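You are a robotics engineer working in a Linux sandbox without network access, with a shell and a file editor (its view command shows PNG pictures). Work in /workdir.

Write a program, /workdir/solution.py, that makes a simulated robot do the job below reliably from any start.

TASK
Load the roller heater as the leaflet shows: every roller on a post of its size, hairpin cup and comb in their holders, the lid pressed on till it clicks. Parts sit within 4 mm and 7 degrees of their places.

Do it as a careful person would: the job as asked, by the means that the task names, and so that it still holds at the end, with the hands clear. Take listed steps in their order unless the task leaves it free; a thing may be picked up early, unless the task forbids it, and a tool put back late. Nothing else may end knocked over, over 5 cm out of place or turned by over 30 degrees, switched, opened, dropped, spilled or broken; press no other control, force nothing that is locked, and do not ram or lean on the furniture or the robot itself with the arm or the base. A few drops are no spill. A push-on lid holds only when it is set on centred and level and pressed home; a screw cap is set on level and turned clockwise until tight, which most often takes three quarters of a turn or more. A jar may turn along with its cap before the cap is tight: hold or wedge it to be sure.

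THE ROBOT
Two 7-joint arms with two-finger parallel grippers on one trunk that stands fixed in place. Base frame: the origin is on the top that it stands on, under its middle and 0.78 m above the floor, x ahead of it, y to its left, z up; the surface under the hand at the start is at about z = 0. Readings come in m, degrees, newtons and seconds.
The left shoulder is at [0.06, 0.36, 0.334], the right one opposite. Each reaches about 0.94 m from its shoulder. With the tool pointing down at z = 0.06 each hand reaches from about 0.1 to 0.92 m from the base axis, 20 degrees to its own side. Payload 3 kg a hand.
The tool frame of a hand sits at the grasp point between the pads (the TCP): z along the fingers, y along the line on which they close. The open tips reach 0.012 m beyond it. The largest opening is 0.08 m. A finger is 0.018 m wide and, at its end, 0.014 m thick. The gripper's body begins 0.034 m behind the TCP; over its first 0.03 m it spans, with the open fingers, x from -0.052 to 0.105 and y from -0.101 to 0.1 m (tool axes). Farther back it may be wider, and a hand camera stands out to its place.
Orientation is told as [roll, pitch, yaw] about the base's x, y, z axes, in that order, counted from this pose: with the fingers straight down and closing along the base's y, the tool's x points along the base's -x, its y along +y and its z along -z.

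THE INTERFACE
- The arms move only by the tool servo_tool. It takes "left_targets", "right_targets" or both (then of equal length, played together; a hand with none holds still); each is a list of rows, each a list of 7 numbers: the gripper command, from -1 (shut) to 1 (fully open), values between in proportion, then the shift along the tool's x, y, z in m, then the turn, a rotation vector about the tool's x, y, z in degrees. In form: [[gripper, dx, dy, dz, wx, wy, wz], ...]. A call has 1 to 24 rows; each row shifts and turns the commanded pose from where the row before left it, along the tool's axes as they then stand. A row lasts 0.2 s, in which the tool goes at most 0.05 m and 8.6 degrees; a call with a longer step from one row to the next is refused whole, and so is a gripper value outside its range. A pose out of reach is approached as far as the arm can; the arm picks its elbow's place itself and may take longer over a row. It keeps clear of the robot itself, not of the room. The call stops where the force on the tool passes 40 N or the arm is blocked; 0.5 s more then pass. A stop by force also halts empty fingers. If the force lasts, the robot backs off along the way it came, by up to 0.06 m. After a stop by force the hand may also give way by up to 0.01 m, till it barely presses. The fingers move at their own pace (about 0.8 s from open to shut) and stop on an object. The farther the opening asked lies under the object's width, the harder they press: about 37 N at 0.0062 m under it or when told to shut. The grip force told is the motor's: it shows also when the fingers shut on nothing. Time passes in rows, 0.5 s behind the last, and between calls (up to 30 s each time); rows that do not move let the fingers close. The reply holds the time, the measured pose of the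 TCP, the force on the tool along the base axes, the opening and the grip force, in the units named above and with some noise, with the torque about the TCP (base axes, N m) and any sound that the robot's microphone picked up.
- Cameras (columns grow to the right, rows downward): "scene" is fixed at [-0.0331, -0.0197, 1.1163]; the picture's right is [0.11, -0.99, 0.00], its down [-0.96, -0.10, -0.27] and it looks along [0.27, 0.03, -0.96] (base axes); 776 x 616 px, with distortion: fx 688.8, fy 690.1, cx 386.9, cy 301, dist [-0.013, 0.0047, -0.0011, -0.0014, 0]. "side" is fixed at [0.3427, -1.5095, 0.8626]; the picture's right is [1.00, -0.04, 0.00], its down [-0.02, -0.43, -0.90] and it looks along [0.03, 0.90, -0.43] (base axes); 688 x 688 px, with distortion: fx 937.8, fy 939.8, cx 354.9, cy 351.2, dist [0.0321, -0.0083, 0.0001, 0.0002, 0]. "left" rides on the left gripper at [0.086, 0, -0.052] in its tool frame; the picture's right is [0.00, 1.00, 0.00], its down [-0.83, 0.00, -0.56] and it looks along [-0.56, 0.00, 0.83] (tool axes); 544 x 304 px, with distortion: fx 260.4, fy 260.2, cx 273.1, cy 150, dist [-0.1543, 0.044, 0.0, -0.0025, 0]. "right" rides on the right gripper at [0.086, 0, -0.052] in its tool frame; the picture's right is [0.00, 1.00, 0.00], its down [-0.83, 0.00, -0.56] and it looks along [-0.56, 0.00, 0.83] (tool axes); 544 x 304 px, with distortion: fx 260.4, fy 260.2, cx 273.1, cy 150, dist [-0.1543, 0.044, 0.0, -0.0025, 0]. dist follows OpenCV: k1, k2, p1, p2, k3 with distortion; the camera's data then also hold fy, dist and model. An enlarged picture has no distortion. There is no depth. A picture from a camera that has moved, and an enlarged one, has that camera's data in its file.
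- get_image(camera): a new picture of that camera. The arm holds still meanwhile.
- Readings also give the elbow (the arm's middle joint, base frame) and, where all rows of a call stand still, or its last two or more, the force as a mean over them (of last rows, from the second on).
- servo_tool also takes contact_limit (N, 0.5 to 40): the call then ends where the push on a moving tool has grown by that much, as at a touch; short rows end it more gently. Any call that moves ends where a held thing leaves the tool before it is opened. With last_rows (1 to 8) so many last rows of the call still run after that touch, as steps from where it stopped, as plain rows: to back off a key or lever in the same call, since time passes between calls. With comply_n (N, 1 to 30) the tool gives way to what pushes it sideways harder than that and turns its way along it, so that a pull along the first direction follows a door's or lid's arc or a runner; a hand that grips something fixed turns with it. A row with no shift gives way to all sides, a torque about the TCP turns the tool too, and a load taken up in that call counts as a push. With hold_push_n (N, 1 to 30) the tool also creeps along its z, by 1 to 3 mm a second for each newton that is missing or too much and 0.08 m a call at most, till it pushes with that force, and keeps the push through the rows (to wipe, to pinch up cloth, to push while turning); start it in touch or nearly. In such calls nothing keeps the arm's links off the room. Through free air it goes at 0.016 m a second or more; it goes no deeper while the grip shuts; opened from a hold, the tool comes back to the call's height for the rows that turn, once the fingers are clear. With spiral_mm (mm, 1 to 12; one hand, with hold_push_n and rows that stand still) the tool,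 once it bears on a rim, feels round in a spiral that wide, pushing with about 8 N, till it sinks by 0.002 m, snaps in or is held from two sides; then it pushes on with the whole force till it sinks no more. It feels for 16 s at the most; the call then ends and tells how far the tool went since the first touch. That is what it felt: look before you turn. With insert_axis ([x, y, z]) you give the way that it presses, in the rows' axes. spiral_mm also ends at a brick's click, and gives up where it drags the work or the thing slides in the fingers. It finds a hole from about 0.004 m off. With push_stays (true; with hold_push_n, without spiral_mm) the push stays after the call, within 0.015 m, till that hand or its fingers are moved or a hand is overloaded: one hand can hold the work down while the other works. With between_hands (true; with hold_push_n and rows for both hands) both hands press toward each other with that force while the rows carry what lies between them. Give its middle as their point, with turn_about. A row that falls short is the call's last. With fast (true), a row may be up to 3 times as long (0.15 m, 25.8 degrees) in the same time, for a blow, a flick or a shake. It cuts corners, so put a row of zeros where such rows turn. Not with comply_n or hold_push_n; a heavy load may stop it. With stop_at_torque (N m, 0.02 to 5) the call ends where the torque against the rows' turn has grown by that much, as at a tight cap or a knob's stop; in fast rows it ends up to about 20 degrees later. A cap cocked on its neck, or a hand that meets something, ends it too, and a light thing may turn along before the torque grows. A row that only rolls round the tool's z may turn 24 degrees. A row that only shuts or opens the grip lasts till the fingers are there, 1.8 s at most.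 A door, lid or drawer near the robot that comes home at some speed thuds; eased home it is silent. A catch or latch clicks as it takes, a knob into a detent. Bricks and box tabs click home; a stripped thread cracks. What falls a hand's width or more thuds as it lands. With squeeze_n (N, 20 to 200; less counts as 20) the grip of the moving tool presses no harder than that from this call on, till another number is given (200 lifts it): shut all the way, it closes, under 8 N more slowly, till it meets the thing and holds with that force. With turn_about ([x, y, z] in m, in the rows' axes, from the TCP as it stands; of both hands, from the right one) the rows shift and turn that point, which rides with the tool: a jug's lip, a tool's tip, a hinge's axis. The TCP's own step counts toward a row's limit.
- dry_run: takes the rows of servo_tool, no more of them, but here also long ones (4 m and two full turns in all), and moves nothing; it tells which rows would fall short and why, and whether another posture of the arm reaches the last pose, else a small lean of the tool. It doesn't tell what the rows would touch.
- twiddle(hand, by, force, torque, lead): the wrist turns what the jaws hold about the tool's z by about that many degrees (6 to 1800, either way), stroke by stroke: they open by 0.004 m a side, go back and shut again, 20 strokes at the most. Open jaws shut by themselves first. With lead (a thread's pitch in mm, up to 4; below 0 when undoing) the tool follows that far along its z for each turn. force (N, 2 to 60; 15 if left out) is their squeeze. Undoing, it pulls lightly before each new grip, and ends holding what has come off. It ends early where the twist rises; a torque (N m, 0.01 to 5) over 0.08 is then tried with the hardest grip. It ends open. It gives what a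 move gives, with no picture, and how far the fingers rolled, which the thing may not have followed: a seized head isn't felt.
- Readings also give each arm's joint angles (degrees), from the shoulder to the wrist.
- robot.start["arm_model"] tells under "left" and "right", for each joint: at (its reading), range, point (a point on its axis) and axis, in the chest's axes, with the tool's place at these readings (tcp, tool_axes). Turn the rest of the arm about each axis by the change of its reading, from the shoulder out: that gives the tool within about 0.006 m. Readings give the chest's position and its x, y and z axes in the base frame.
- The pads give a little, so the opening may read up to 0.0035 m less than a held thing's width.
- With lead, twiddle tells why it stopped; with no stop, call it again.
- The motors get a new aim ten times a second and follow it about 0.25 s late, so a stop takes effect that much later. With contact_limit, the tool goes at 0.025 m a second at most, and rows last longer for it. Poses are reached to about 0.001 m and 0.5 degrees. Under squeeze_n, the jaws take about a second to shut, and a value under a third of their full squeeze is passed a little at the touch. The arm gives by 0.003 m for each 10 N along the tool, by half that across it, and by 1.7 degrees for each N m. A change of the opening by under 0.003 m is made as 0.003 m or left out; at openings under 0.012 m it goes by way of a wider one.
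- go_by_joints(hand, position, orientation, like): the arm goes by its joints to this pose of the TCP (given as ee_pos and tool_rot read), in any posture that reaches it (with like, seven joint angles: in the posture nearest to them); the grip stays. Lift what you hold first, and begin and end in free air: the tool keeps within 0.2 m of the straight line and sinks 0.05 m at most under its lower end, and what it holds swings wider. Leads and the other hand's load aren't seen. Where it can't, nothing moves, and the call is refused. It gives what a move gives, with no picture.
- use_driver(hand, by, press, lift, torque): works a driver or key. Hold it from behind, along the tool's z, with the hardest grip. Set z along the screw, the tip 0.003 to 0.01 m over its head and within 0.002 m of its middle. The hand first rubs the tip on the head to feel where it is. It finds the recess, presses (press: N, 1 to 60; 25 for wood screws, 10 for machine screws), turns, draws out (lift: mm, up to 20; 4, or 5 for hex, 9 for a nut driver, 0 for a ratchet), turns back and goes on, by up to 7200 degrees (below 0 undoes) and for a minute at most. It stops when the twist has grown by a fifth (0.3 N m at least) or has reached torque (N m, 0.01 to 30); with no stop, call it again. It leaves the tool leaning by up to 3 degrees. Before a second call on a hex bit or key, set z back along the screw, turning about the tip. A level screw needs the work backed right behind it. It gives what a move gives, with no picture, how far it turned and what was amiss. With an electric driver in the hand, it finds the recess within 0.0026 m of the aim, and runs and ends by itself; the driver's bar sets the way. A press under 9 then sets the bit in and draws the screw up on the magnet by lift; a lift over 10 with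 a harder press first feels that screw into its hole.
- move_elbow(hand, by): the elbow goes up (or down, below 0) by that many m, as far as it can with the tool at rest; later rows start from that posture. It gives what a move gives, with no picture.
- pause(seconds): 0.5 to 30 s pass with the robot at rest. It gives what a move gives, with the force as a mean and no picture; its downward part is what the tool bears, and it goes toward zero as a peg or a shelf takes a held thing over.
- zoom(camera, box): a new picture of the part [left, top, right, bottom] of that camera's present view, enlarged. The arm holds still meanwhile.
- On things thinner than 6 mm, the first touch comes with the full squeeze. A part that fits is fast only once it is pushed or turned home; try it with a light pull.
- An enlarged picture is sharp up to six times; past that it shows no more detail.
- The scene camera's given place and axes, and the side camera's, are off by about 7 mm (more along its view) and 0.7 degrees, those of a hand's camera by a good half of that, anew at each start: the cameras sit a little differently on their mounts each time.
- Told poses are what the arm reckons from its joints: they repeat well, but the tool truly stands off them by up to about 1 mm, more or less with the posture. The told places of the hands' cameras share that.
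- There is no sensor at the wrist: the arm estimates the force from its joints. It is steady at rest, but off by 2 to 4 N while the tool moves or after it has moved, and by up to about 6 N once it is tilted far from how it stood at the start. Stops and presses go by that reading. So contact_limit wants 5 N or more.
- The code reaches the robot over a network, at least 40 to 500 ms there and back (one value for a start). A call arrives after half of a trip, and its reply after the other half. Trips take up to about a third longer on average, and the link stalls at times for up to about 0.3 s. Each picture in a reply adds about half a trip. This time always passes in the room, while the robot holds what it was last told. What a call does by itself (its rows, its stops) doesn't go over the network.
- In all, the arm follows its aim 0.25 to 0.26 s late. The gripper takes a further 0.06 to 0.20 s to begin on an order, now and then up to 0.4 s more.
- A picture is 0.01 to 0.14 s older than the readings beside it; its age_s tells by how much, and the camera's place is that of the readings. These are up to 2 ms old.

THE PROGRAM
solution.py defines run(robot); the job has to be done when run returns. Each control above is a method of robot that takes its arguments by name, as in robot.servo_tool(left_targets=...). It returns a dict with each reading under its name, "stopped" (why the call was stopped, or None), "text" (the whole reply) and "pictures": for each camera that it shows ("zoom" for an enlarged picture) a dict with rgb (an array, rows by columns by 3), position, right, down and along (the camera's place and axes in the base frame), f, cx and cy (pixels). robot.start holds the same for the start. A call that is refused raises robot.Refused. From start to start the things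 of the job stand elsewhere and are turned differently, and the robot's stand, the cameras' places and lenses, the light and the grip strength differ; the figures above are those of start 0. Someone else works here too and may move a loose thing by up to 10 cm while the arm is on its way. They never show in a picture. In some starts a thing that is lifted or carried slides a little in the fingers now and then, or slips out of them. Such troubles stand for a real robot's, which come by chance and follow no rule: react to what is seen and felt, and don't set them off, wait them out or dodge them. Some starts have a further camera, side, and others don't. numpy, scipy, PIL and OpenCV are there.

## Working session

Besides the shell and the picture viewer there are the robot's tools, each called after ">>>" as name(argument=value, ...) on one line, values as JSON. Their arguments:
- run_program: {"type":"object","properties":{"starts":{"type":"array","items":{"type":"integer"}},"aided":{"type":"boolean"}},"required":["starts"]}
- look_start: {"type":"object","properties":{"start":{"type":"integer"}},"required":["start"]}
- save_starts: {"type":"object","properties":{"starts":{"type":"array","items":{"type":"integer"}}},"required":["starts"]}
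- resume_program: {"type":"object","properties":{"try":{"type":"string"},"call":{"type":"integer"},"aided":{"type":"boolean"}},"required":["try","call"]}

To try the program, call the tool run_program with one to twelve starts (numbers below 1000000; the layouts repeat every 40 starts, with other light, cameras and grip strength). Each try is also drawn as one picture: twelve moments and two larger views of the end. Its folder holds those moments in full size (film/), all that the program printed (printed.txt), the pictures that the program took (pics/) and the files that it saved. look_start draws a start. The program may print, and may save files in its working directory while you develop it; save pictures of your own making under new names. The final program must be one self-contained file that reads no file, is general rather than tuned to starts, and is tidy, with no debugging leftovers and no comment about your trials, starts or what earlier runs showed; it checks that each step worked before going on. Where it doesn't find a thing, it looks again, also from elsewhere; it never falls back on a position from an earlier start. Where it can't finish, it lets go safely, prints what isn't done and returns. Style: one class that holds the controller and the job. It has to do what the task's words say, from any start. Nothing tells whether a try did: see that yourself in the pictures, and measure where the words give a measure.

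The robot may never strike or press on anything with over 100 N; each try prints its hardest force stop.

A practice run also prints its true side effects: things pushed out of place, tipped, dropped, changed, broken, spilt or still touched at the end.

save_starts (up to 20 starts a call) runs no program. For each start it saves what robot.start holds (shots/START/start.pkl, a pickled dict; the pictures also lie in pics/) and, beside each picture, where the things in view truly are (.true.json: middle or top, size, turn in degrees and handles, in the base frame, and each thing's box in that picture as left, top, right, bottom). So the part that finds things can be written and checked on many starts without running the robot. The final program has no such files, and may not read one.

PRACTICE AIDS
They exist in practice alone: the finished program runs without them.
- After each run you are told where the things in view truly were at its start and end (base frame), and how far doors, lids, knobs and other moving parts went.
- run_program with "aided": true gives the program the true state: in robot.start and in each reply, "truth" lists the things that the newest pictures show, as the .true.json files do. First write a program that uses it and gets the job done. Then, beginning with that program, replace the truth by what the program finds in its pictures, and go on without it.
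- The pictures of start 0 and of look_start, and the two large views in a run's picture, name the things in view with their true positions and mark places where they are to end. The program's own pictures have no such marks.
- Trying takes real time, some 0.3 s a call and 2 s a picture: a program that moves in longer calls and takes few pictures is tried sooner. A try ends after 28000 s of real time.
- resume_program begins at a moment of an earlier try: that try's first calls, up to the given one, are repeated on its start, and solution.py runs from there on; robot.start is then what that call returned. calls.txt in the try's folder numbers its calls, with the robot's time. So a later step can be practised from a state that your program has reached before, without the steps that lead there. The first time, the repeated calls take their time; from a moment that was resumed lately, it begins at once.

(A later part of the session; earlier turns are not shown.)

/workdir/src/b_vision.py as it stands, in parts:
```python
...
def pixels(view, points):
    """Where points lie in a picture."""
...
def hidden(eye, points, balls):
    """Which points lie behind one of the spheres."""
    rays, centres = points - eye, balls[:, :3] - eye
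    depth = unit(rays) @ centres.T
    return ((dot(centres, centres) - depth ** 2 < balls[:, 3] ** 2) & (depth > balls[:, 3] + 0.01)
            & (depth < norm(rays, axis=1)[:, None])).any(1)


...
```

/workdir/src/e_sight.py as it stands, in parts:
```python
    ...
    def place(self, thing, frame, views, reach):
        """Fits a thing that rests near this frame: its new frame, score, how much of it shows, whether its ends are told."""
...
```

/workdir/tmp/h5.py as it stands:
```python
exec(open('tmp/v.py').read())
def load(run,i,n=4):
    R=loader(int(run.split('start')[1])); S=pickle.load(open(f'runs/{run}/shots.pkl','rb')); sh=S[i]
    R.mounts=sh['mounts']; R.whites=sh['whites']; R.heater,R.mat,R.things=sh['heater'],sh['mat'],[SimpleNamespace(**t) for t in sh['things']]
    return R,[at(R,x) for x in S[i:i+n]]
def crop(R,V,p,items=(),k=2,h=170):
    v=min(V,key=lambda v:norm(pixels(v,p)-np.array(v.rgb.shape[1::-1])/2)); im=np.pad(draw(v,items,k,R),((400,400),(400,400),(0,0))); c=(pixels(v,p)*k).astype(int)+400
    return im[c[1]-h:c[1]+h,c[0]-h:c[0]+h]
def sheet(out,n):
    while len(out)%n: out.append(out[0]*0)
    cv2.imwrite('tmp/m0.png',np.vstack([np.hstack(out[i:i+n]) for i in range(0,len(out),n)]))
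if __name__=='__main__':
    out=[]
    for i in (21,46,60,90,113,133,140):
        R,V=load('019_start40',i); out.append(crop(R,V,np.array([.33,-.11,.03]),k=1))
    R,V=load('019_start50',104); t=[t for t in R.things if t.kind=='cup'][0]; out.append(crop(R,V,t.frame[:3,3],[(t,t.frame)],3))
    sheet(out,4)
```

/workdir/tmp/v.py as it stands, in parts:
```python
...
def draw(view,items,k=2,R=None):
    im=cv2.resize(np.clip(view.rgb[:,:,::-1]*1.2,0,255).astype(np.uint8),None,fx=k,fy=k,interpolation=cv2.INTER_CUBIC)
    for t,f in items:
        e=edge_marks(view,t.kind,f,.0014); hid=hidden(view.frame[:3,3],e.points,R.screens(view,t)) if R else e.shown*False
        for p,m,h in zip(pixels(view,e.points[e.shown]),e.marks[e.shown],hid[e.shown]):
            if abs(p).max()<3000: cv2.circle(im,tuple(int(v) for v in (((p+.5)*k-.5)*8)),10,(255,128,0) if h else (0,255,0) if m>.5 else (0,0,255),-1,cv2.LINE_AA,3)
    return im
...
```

View /workdir/runs/025_start233/film.png

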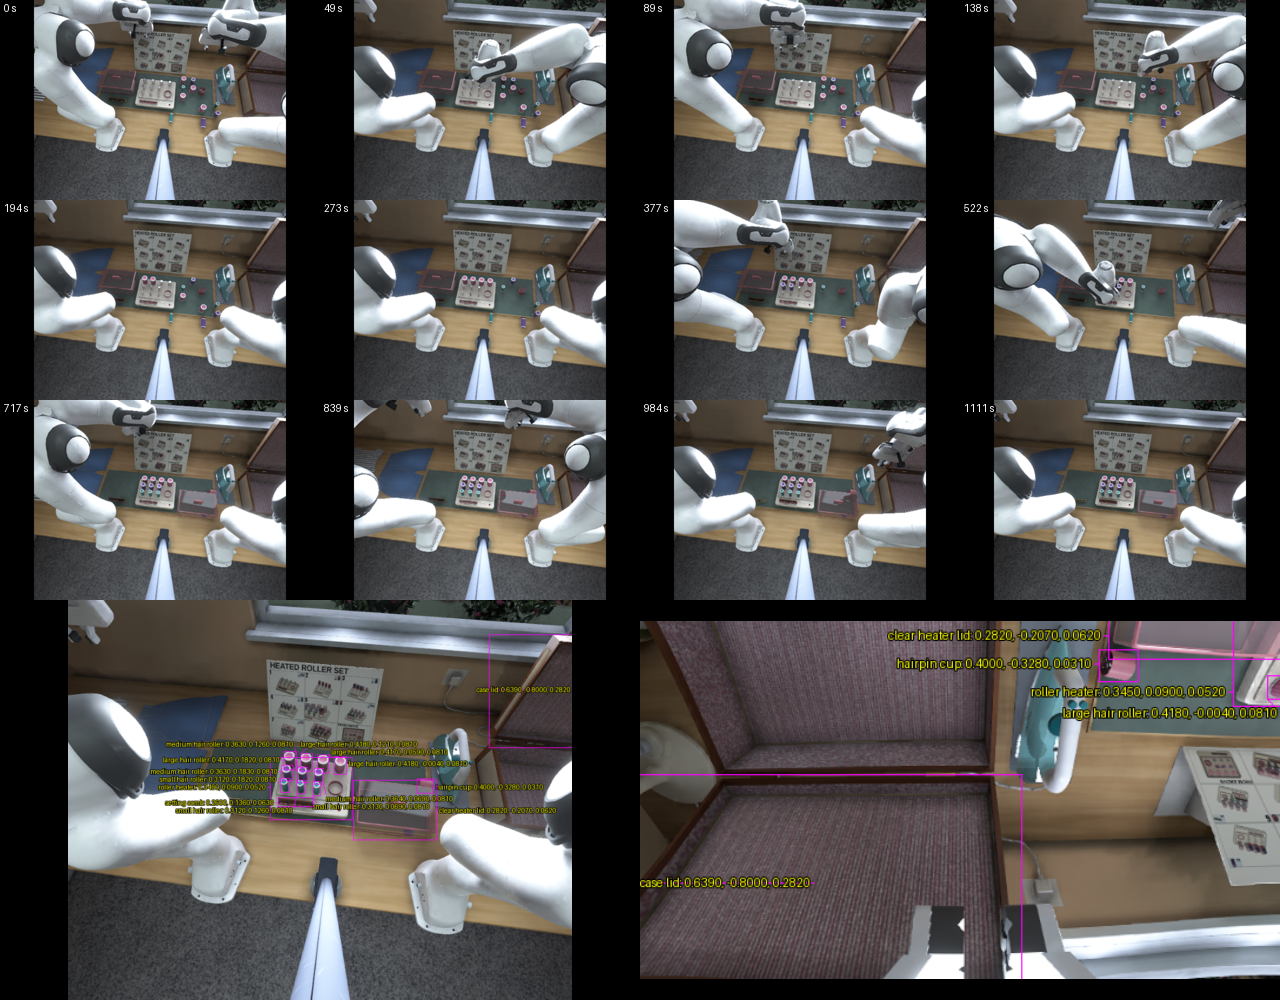

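```bash
cd /workdir && cat > tmp/h13.py <<'EOF'
__name__='x'; exec(open('tmp/h5.py').read())
out=[]
for run,I in (('025_start223',(115,116)),('025_start231',(118,119)),('025_start233',(156,156))):
  for i in I:
    R,V=load(run,i,1); lid=[t for t in R.things if t.kind=='lid'][0]
    fit=R.place(lid,lid.frame,V,.007); print(run,i,lid.frame[:3,3]*1000,fit.frame[:3,3]*1000,fit.score,fit.seen,R.whites[V[0].camera])
    out.append(draw(V[0],[(lid,fit.frame)],2,R))
sheet(out,2)
EOF
python tmp/h13.py
```

```text
025_start223 115 [411.31 315.27  52.98] [411.37 315.28  53.05] 0.5405419854683361 0.7549019607843137 [0.99 1.   1.02]
025_start223 116 [411.37 315.28  53.05] [411.03 318.26  53.01] 0.4245616058177935 0.6470588235294118 [0.99 1.   1.02]
025_start231 118 [470.21 411.83  52.59] [473.23 411.59  52.67] 0.5865814159205085 0.7352941176470589 [1.11 0.97 0.93]
025_start231 119 [473.23 411.59  52.67] [474.55 411.42  52.72] 0.4557093736371546 0.6176470588235294 [1.11 0.97 0.93]
025_start233 156 [ 275.8  -205.53   66.4 ] [ 280.71 -203.25   66.39] 0.297703872113991 0.7450980392156863 [1.02 1.   0.97]
025_start233 156 [ 275.8  -205.53   66.4 ] [ 280.71 -203.25   66.39] 0.297703872113991 0.7450980392156863 [1.02 1.   0.97]
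```

View /workdir/tmp/m0.png

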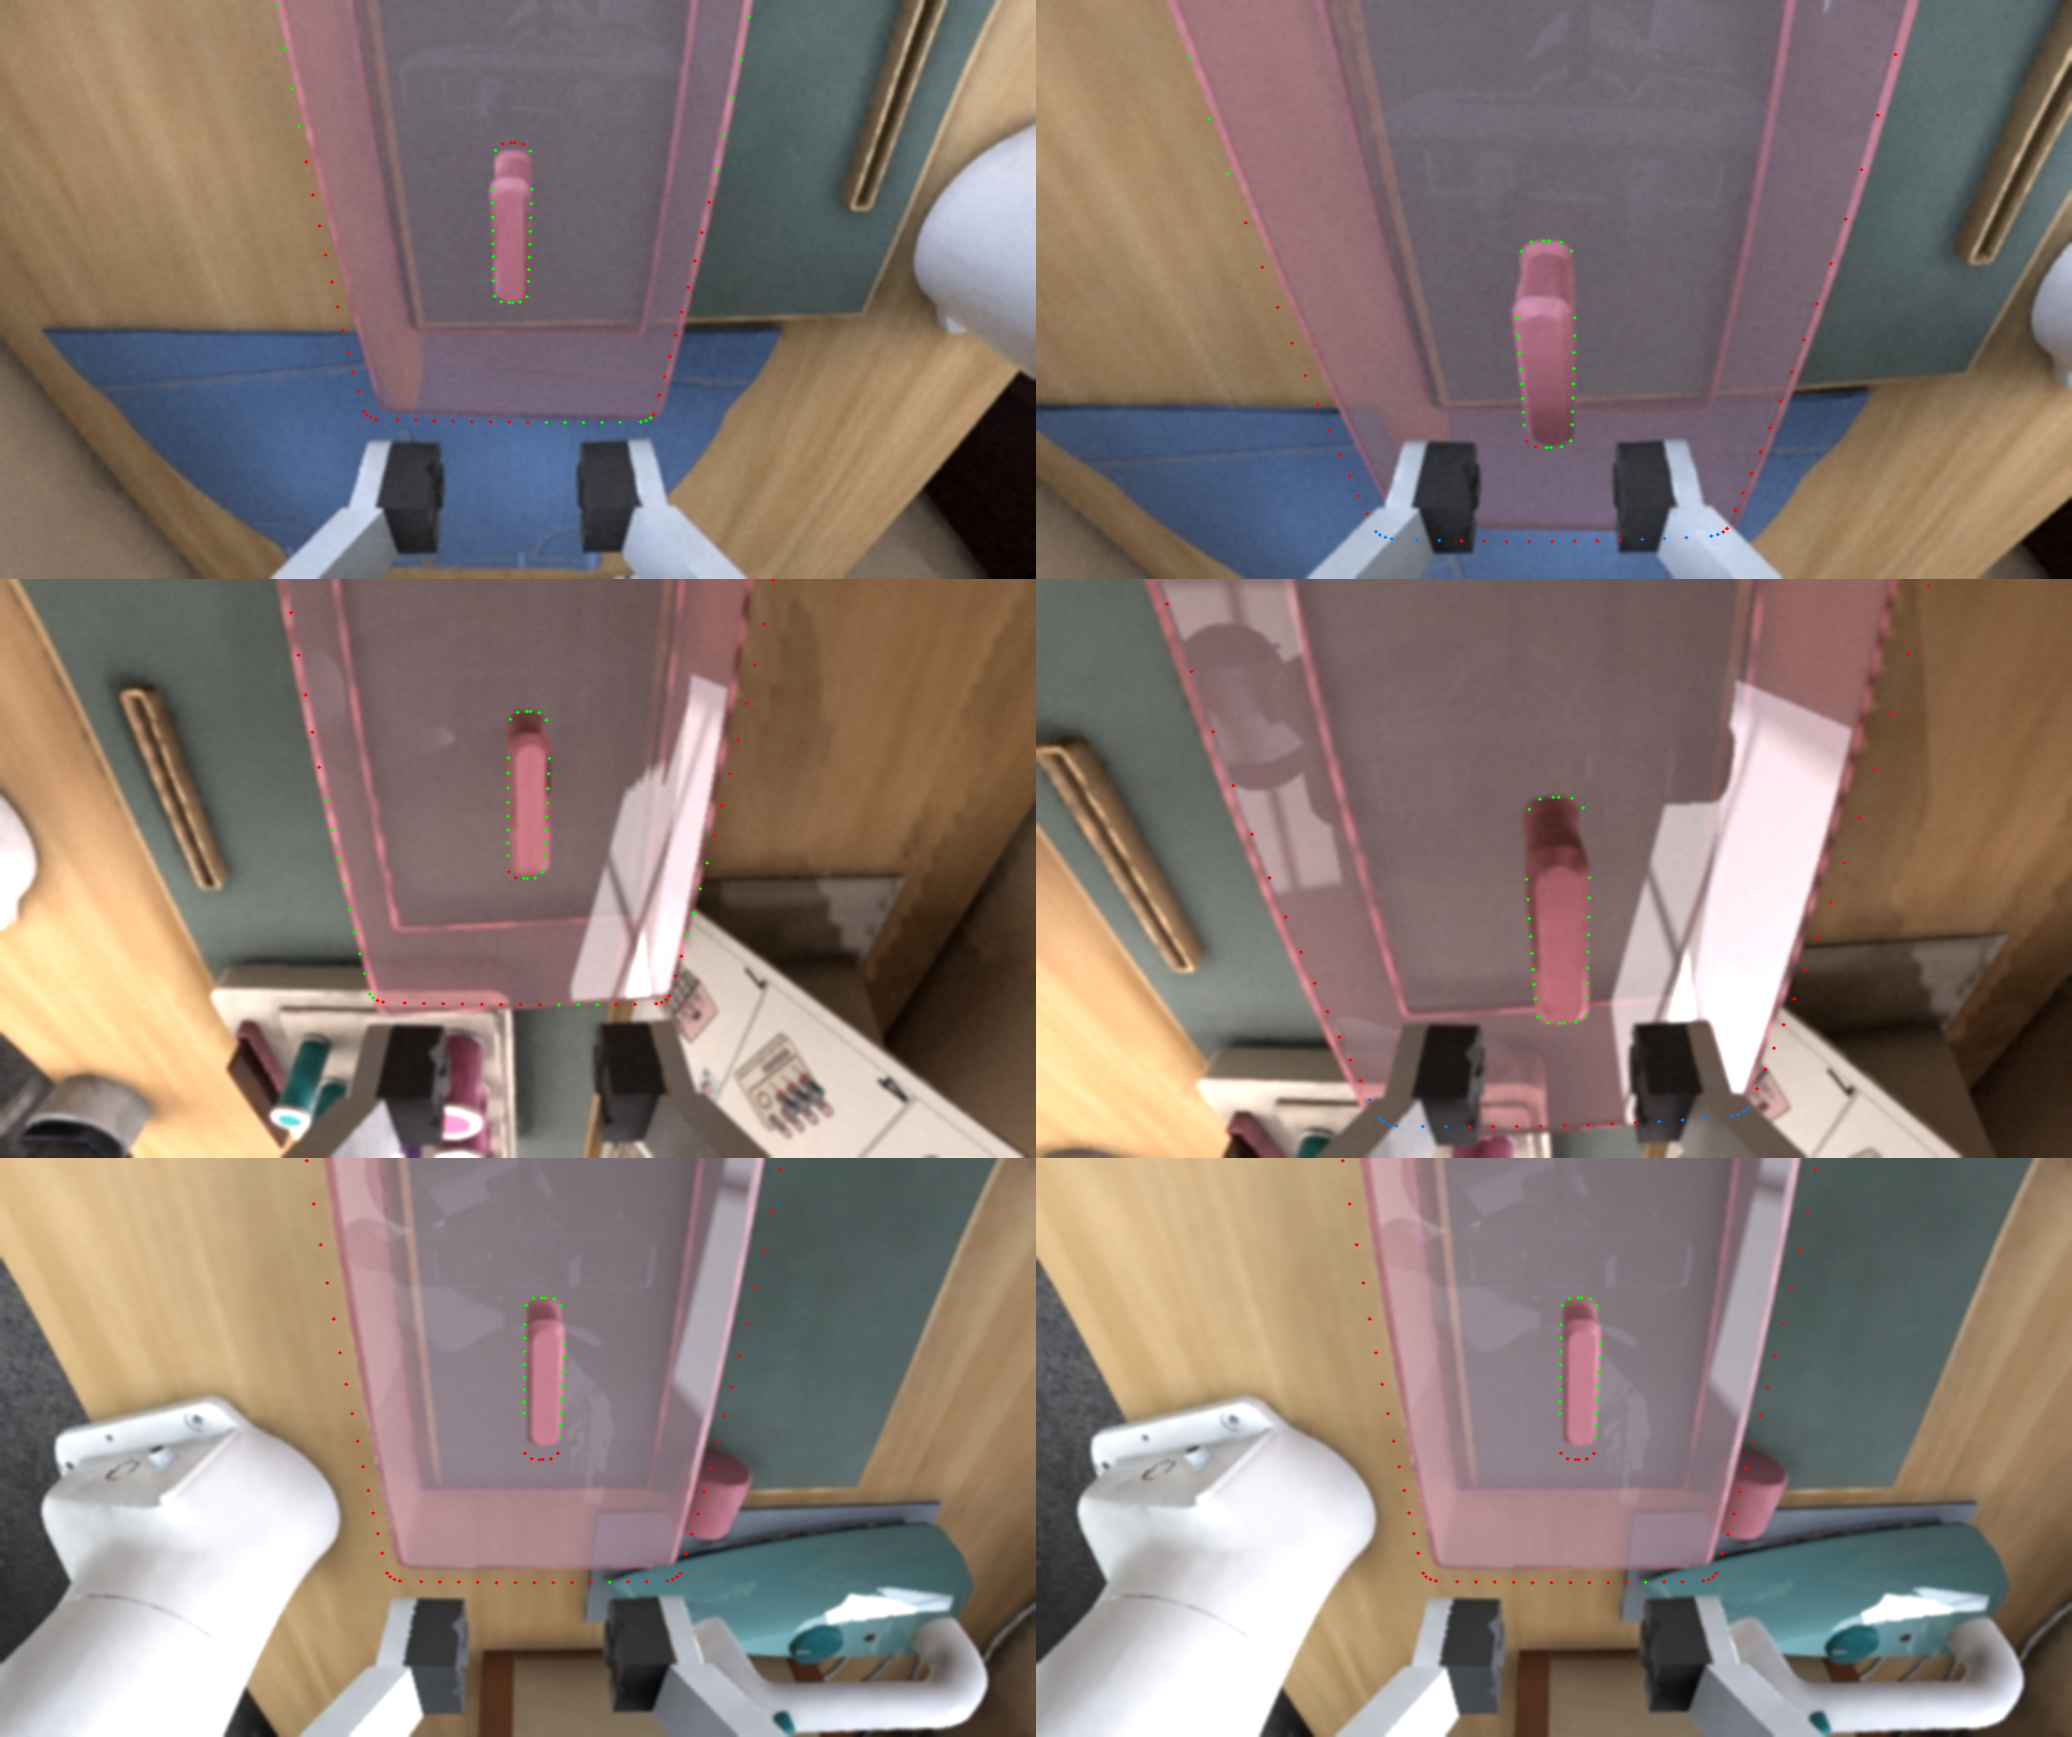

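```bash
cd /workdir && cat > tmp/h18.py <<'EOF'
__name__='x'; exec(open('tmp/h5.py').read())
run='025_start233'; S=pickle.load(open(f'runs/{run}/shots.pkl','rb')); out=[]
R,V=load(run,103,60)
for i,v in enumerate(V,103):
    p=np.array([.40,-.328,.031]) if i>=112 else np.array([.40,-.30,.031]); px=pixels(v,p); loc=(p-v.frame[:3,3])@v.frame[:3,:3]
    if loc[2]>0 and (px>20).all() and (px<np.array(v.rgb.shape[1::-1])-20).all() and not hidden(v.frame[:3,3],p[None],v.robot)[0]:
        k=max(1,int(round(2600*loc[2]/v.focus[0]))); im=crop(R,[v],p,[],k,150).copy(); cv2.putText(im,f'{i} {v.camera}',(3,20),0,.7,(0,255,255),2); out.append(im)
print(len(out)); sheet(out[:24],6)
EOF
python tmp/h18.py; grep -B3 -A3 "held thing left" runs/025_start233/log.txt runs/025_start227/log.txt | sed -E 's/T=.*w=/w=/' | cut -c1-220; grep -B8 "slipped out" runs/025_start233/log.txt runs/025_start227/log.txt | sed -E 's/T=.*w=/w=/' | cut -c1-200
```

```text
18
runs/025_start233/log.txt-  #202 servo l {'squeeze_n': 40} t=389.8 p=[0.1823, -0.2621, 0.0165] rot=[-0.2, -18.3, 176.1] F=[0.0, 0.8, -0.8] w=0.031 g=38.8 stop=None []
runs/025_start233/log.txt-  #203 servo l {} t=391.6 p=[0.1824, -0.2621, 0.127] rot=[-0.2, -18.2, 176.1] F=[-0.2, -1.1, -3.2] w=0.031 g=39.1 stop=None []
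runs/025_start233/log.txt-MEET
runs/025_start233/log.txt:  #204 go_by l {} t=395.1 p=[0.3511, -0.1485, 0.1759] rot=[0.1, -14.3, -137.7] F=[0.2, 0.1, -0.6] w=0.0 g=29.0 stop=stopped (left hand): the held thing left the tool; the commanded pose is now t
runs/025_start233/log.txt-Setback: the medium part slipped out of the left hand
runs/025_start233/log.txt-  GONE medium [ 0.1631 -0.2614  0.016 ] None 0.0 err 
runs/025_start233/log.txt-SURVEY shots 65 68 missing {} seated 6
--
runs/025_start233/log.txt-  #351 servo r {'contact_limit': 15} t=651.5 p=[0.4037, -0.2485, 0.0692] rot=[0.0, 0.1, -0.9] F=[-0.7, 1.3, -1.3] w=0.0609 g=0.1 stop=None []
runs/025_start233/log.txt-  #352 servo r {'contact_limit': 10} t=653.4 p=[0.4041, -0.2482, 0.044] rot=[0.0, 0.1, -0.9] F=[-0.2, 1.5, -0.3] w=0.0609 g=0.1 stop=None []
runs/025_start233/log.txt-  #353 servo r {'squeeze_n': 25} t=655.2 p=[0.4039, -0.2483, 0.044] rot=[0.0, 0.1, -0.9] F=[-0.3, 1.8, -0.1] w=0.0449 g=23.7 stop=None []
runs/025_start233/log.txt:  #354 servo r {} t=657.0 p=[0.4032, -0.2486, 0.1539] rot=[0.0, -0.1, -0.9] F=[-1.3, 0.2, 0.1] w=0.029 g=0.2 stop=stopped in row 5 (right hand): the held thing left the tool; the commanded pose 
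runs/025_start233/log.txt:Setback: the right hand ended 1 mm from its goal (stopped in row 5 (right hand): the held thing left the tool; the commanded pose is now the measured one)
runs/025_start233/log.txt-  #355 servo r {} t=658.0 p=[0.4023, -0.2484, 0.1621] rot=[0.0, -0.1, -0.9] F=[-2.2, -0.7, -0.2] w=0.0 g=5.8 stop=None []
runs/025_start233/log.txt-  GONE cup [ 0.4041 -0.249   0.0323] None 0.0 err 
runs/025_start233/log.txt-  SNAP 109 left survey
--
runs/025_start227/log.txt-  #184 servo r {'contact_limit': 15} t=327.8 p=[0.3727, -0.4417, 0.0854] rot=[0.0, -0.2, -90.0] F=[-0.6, -1.2, 0.7] w=0.0481 g=0.2 stop=None []
runs/025_start227/log.txt-  #185 servo r {'contact_limit': 10} t=329.6 p=[0.3721, -0.4415, 0.0611] rot=[0.0, -0.2, -90.0] F=[-0.2, 0.5, 0.3] w=0.0481 g=0.0 stop=None []
runs/025_start227/log.txt-  #186 servo r {'squeeze_n': 40} t=331.4 p=[0.372, -0.4415, 0.0609] rot=[0.0, -0.2, -90.0] F=[-0.1, 0.5, 0.3] w=0.0318 g=28.0 stop=None []
runs/025_start227/log.txt:  #187 servo r {} t=333.1 p=[0.3719, -0.4414, 0.1703] rot=[0.0, -0.3, -90.0] F=[-1.0, -2.1, 0.2] w=0.0 g=15.3 stop=stopped in row 5 (right hand): the held thing left the tool; the commanded pose
runs/025_start227/log.txt-Setback: the medium part slipped out of the right hand
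runs/025_start227/log.txt-  GONE medium [ 0.3725 -0.4418  0.0409] None 0.0 err 
runs/025_start227/log.txt-SURVEY shots 62 65 missing {} seated 6
--
runs/025_start227/log.txt-  #223 servo r {'contact_limit': 15} t=394.7 p=[0.4182, -0.4346, 0.0571] rot=[-2.0, 36.0, 92.2] F=[-0.3, -0.6, 0.9] w=0.0777 g=0.1 stop=None []
runs/025_start227/log.txt-  #224 servo r {'contact_limit': 10} t=396.4 p=[0.4188, -0.4339, 0.0326] rot=[-2.0, 36.0, 92.2] F=[-0.9, -1.2, 0.1] w=0.0777 g=0.2 stop=None []
runs/025_start227/log.txt-  #225 servo r {'squeeze_n': 40} t=398.3 p=[0.4187, -0.434, 0.0326] rot=[-2.0, 36.0, 92.2] F=[-0.8, -1.1, 0.1] w=0.0622 g=28.6 stop=None []
runs/025_start227/log.txt:  #226 servo r {} t=399.8 p=[0.4187, -0.4347, 0.1236] rot=[-2.0, 35.9, 92.4] F=[-0.2, -0.3, 0.2] w=0.034 g=0.1 stop=stopped in row 5 (right hand): the held thing left the tool; the commanded pos
runs/025_start227/log.txt:Setback: the right hand ended 19 mm from its goal (stopped in row 5 (right hand): the held thing left the tool; the commanded pose is now the measured one)
runs/025_start227/log.txt-  #227 servo r {} t=401.0 p=[0.4185, -0.4353, 0.167] rot=[-2.0, 35.6, 92.4] F=[-1.3, -1.2, 1.6] w=0.0 g=21.9 stop=None []
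runs/025_start227/log.txt-  GONE medium [ 0.4191 -0.4341  0.025 ] None 0.418404575241818 err 
runs/025_start227/log.txt-SURVEY shots 75 78 missing {} seated 6
--
runs/025_start227/log.txt-  #244 servo r {'contact_limit': 15} t=428.6 p=[0.4113, -0.4357, 0.0579] rot=[1.6, -26.8, -86.3] F=[-0.6, -0.9, -0.4] w=0.0781 g=0.1 stop=None []
runs/025_start227/log.txt-  #245 servo r {'contact_limit': 10} t=430.3 p=[0.4123, -0.436, 0.0328] rot=[1.6, -26.8, -86.3] F=[-1.5, -0.9, 0.4] w=0.0781 g=0.1 stop=None []
runs/025_start227/log.txt-  #246 servo r {'squeeze_n': 40} t=432.0 p=[0.4121, -0.4359, 0.0328] rot=[1.6, -26.8, -86.3] F=[-1.5, -0.9, 0.4] w=0.0622 g=27.8 stop=None []
runs/025_start227/log.txt:  #247 servo r {} t=433.8 p=[0.4113, -0.436, 0.1293] rot=[1.6, -26.9, -86.4] F=[-1.0, -1.6, 0.2] w=0.0 g=20.8 stop=stopped in row 5 (right hand): the held thing left the tool; the commanded pose
runs/025_start227/log.txt-Setback: the medium part slipped out of the right hand
runs/025_start227/log.txt-  #248 servo r {} t=434.8 p=[0.4103, -0.4361, 0.148] rot=[1.7, -26.8, -86.5] F=[0.2, -1.5, 0.1] w=0.0 g=21.0 stop=None []
runs/025_start227/log.txt-SURVEY shots 82 85 missing {} seated 6
runs/025_start233/log.txt-  SNAP 64 left take medium
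runs/025_start233/log.txt-  SIGHT medium moved [-1.6  0.1  0. ] err  [0.99 1.  ]
runs/025_start233/log.txt-  #200 servo l {'contact_limit': 15} t=386.8 p=[0.183, -0.2627, 0.0417] rot=[-0.2, -18.3, 176.2] F=[0.3, -0.1, -1.6] w=0.0478 g=0.1 stop=None []
runs/025_start233/log.txt-  #201 servo l {'contact_limit': 10} t=388.6 p=[0.1822, -0.2624, 0.0167] rot=[-0.2, -18.3, 176.1] F=[-0.1, 0.7, -0.8] w=0.0478 g=0.1 stop=None []
runs/025_start233/log.txt-  #202 servo l {'squeeze_n': 40} t=389.8 p=[0.1823, -0.2621, 0.0165] rot=[-0.2, -18.3, 176.1] F=[0.0, 0.8, -0.8] w=0.031 g=38.8 stop=None []
runs/025_start233/log.txt-  #203 servo l {} t=391.6 p=[0.1824, -0.2621, 0.127] rot=[-0.2, -18.2, 176.1] F=[-0.2, -1.1, -3.2] w=0.031 g=39.1 stop=None []
runs/025_start233/log.txt-MEET
runs/025_start233/log.txt-  #204 go_by l {} t=395.1 p=[0.3511, -0.1485, 0.1759] rot=[0.1, -14.3, -137.7] F=[0.2, 0.1, -0.6] w=0.0 g=29.0 stop=stopped (left hand): the held thing left the tool; the com
runs/025_start233/log.txt:Setback: the medium part slipped out of the left hand
--
runs/025_start227/log.txt-  SIGHT medium moved [ 1.2 -0.1  0.4] err  [0.93 1.  ]
runs/025_start227/log.txt-  #182 servo r {'contact_limit': 15} t=326.1 p=[0.3723, -0.4415, 0.1005] rot=[0.0, -0.2, -90.0] F=[-1.5, -1.2, 2.0] w=0.0481 g=0.0 stop=None []
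runs/025_start227/log.txt-  SNAP 61 right take medium
runs/025_start227/log.txt-  SIGHT medium moved [0.1 0.1 0.3] err  [0.92 1.  ]
runs/025_start227/log.txt-  #184 servo r {'contact_limit': 15} t=327.8 p=[0.3727, -0.4417, 0.0854] rot=[0.0, -0.2, -90.0] F=[-0.6, -1.2, 0.7] w=0.0481 g=0.2 stop=None []
runs/025_start227/log.txt-  #185 servo r {'contact_limit': 10} t=329.6 p=[0.3721, -0.4415, 0.0611] rot=[0.0, -0.2, -90.0] F=[-0.2, 0.5, 0.3] w=0.0481 g=0.0 stop=None []
runs/025_start227/log.txt-  #186 servo r {'squeeze_n': 40} t=331.4 p=[0.372, -0.4415, 0.0609] rot=[0.0, -0.2, -90.0] F=[-0.1, 0.5, 0.3] w=0.0318 g=28.0 stop=None []
runs/025_start227/log.txt-  #187 servo r {} t=333.1 p=[0.3719, -0.4414, 0.1703] rot=[0.0, -0.3, -90.0] F=[-1.0, -2.1, 0.2] w=0.0 g=15.3 stop=stopped in row 5 (right hand): the held thing left the tool
runs/025_start227/log.txt:Setback: the medium part slipped out of the right hand
--
runs/025_start227/log.txt-  SIGHT medium moved [ 1.4 -0.1 -0. ] err  [0.99 1.  ]
runs/025_start227/log.txt-  #242 servo r {'contact_limit': 15} t=426.9 p=[0.4139, -0.4361, 0.0724] rot=[1.6, -26.8, -86.3] F=[-1.1, -1.1, 1.5] w=0.0781 g=0.2 stop=None []
runs/025_start227/log.txt-  SNAP 81 right take medium
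runs/025_start227/log.txt-  SIGHT medium moved [-2.2 -0.1  0. ] err  [1. 1.]
runs/025_start227/log.txt-  #244 servo r {'contact_limit': 15} t=428.6 p=[0.4113, -0.4357, 0.0579] rot=[1.6, -26.8, -86.3] F=[-0.6, -0.9, -0.4] w=0.0781 g=0.1 stop=None []
runs/025_start227/log.txt-  #245 servo r {'contact_limit': 10} t=430.3 p=[0.4123, -0.436, 0.0328] rot=[1.6, -26.8, -86.3] F=[-1.5, -0.9, 0.4] w=0.0781 g=0.1 stop=None []
runs/025_start227/log.txt-  #246 servo r {'squeeze_n': 40} t=432.0 p=[0.4121, -0.4359, 0.0328] rot=[1.6, -26.8, -86.3] F=[-1.5, -0.9, 0.4] w=0.0622 g=27.8 stop=None []
runs/025_start227/log.txt-  #247 servo r {} t=433.8 p=[0.4113, -0.436, 0.1293] rot=[1.6, -26.9, -86.4] F=[-1.0, -1.6, 0.2] w=0.0 g=20.8 stop=stopped in row 5 (right hand): the held thing left the tool
runs/025_start227/log.txt:Setback: the medium part slipped out of the right hand
```

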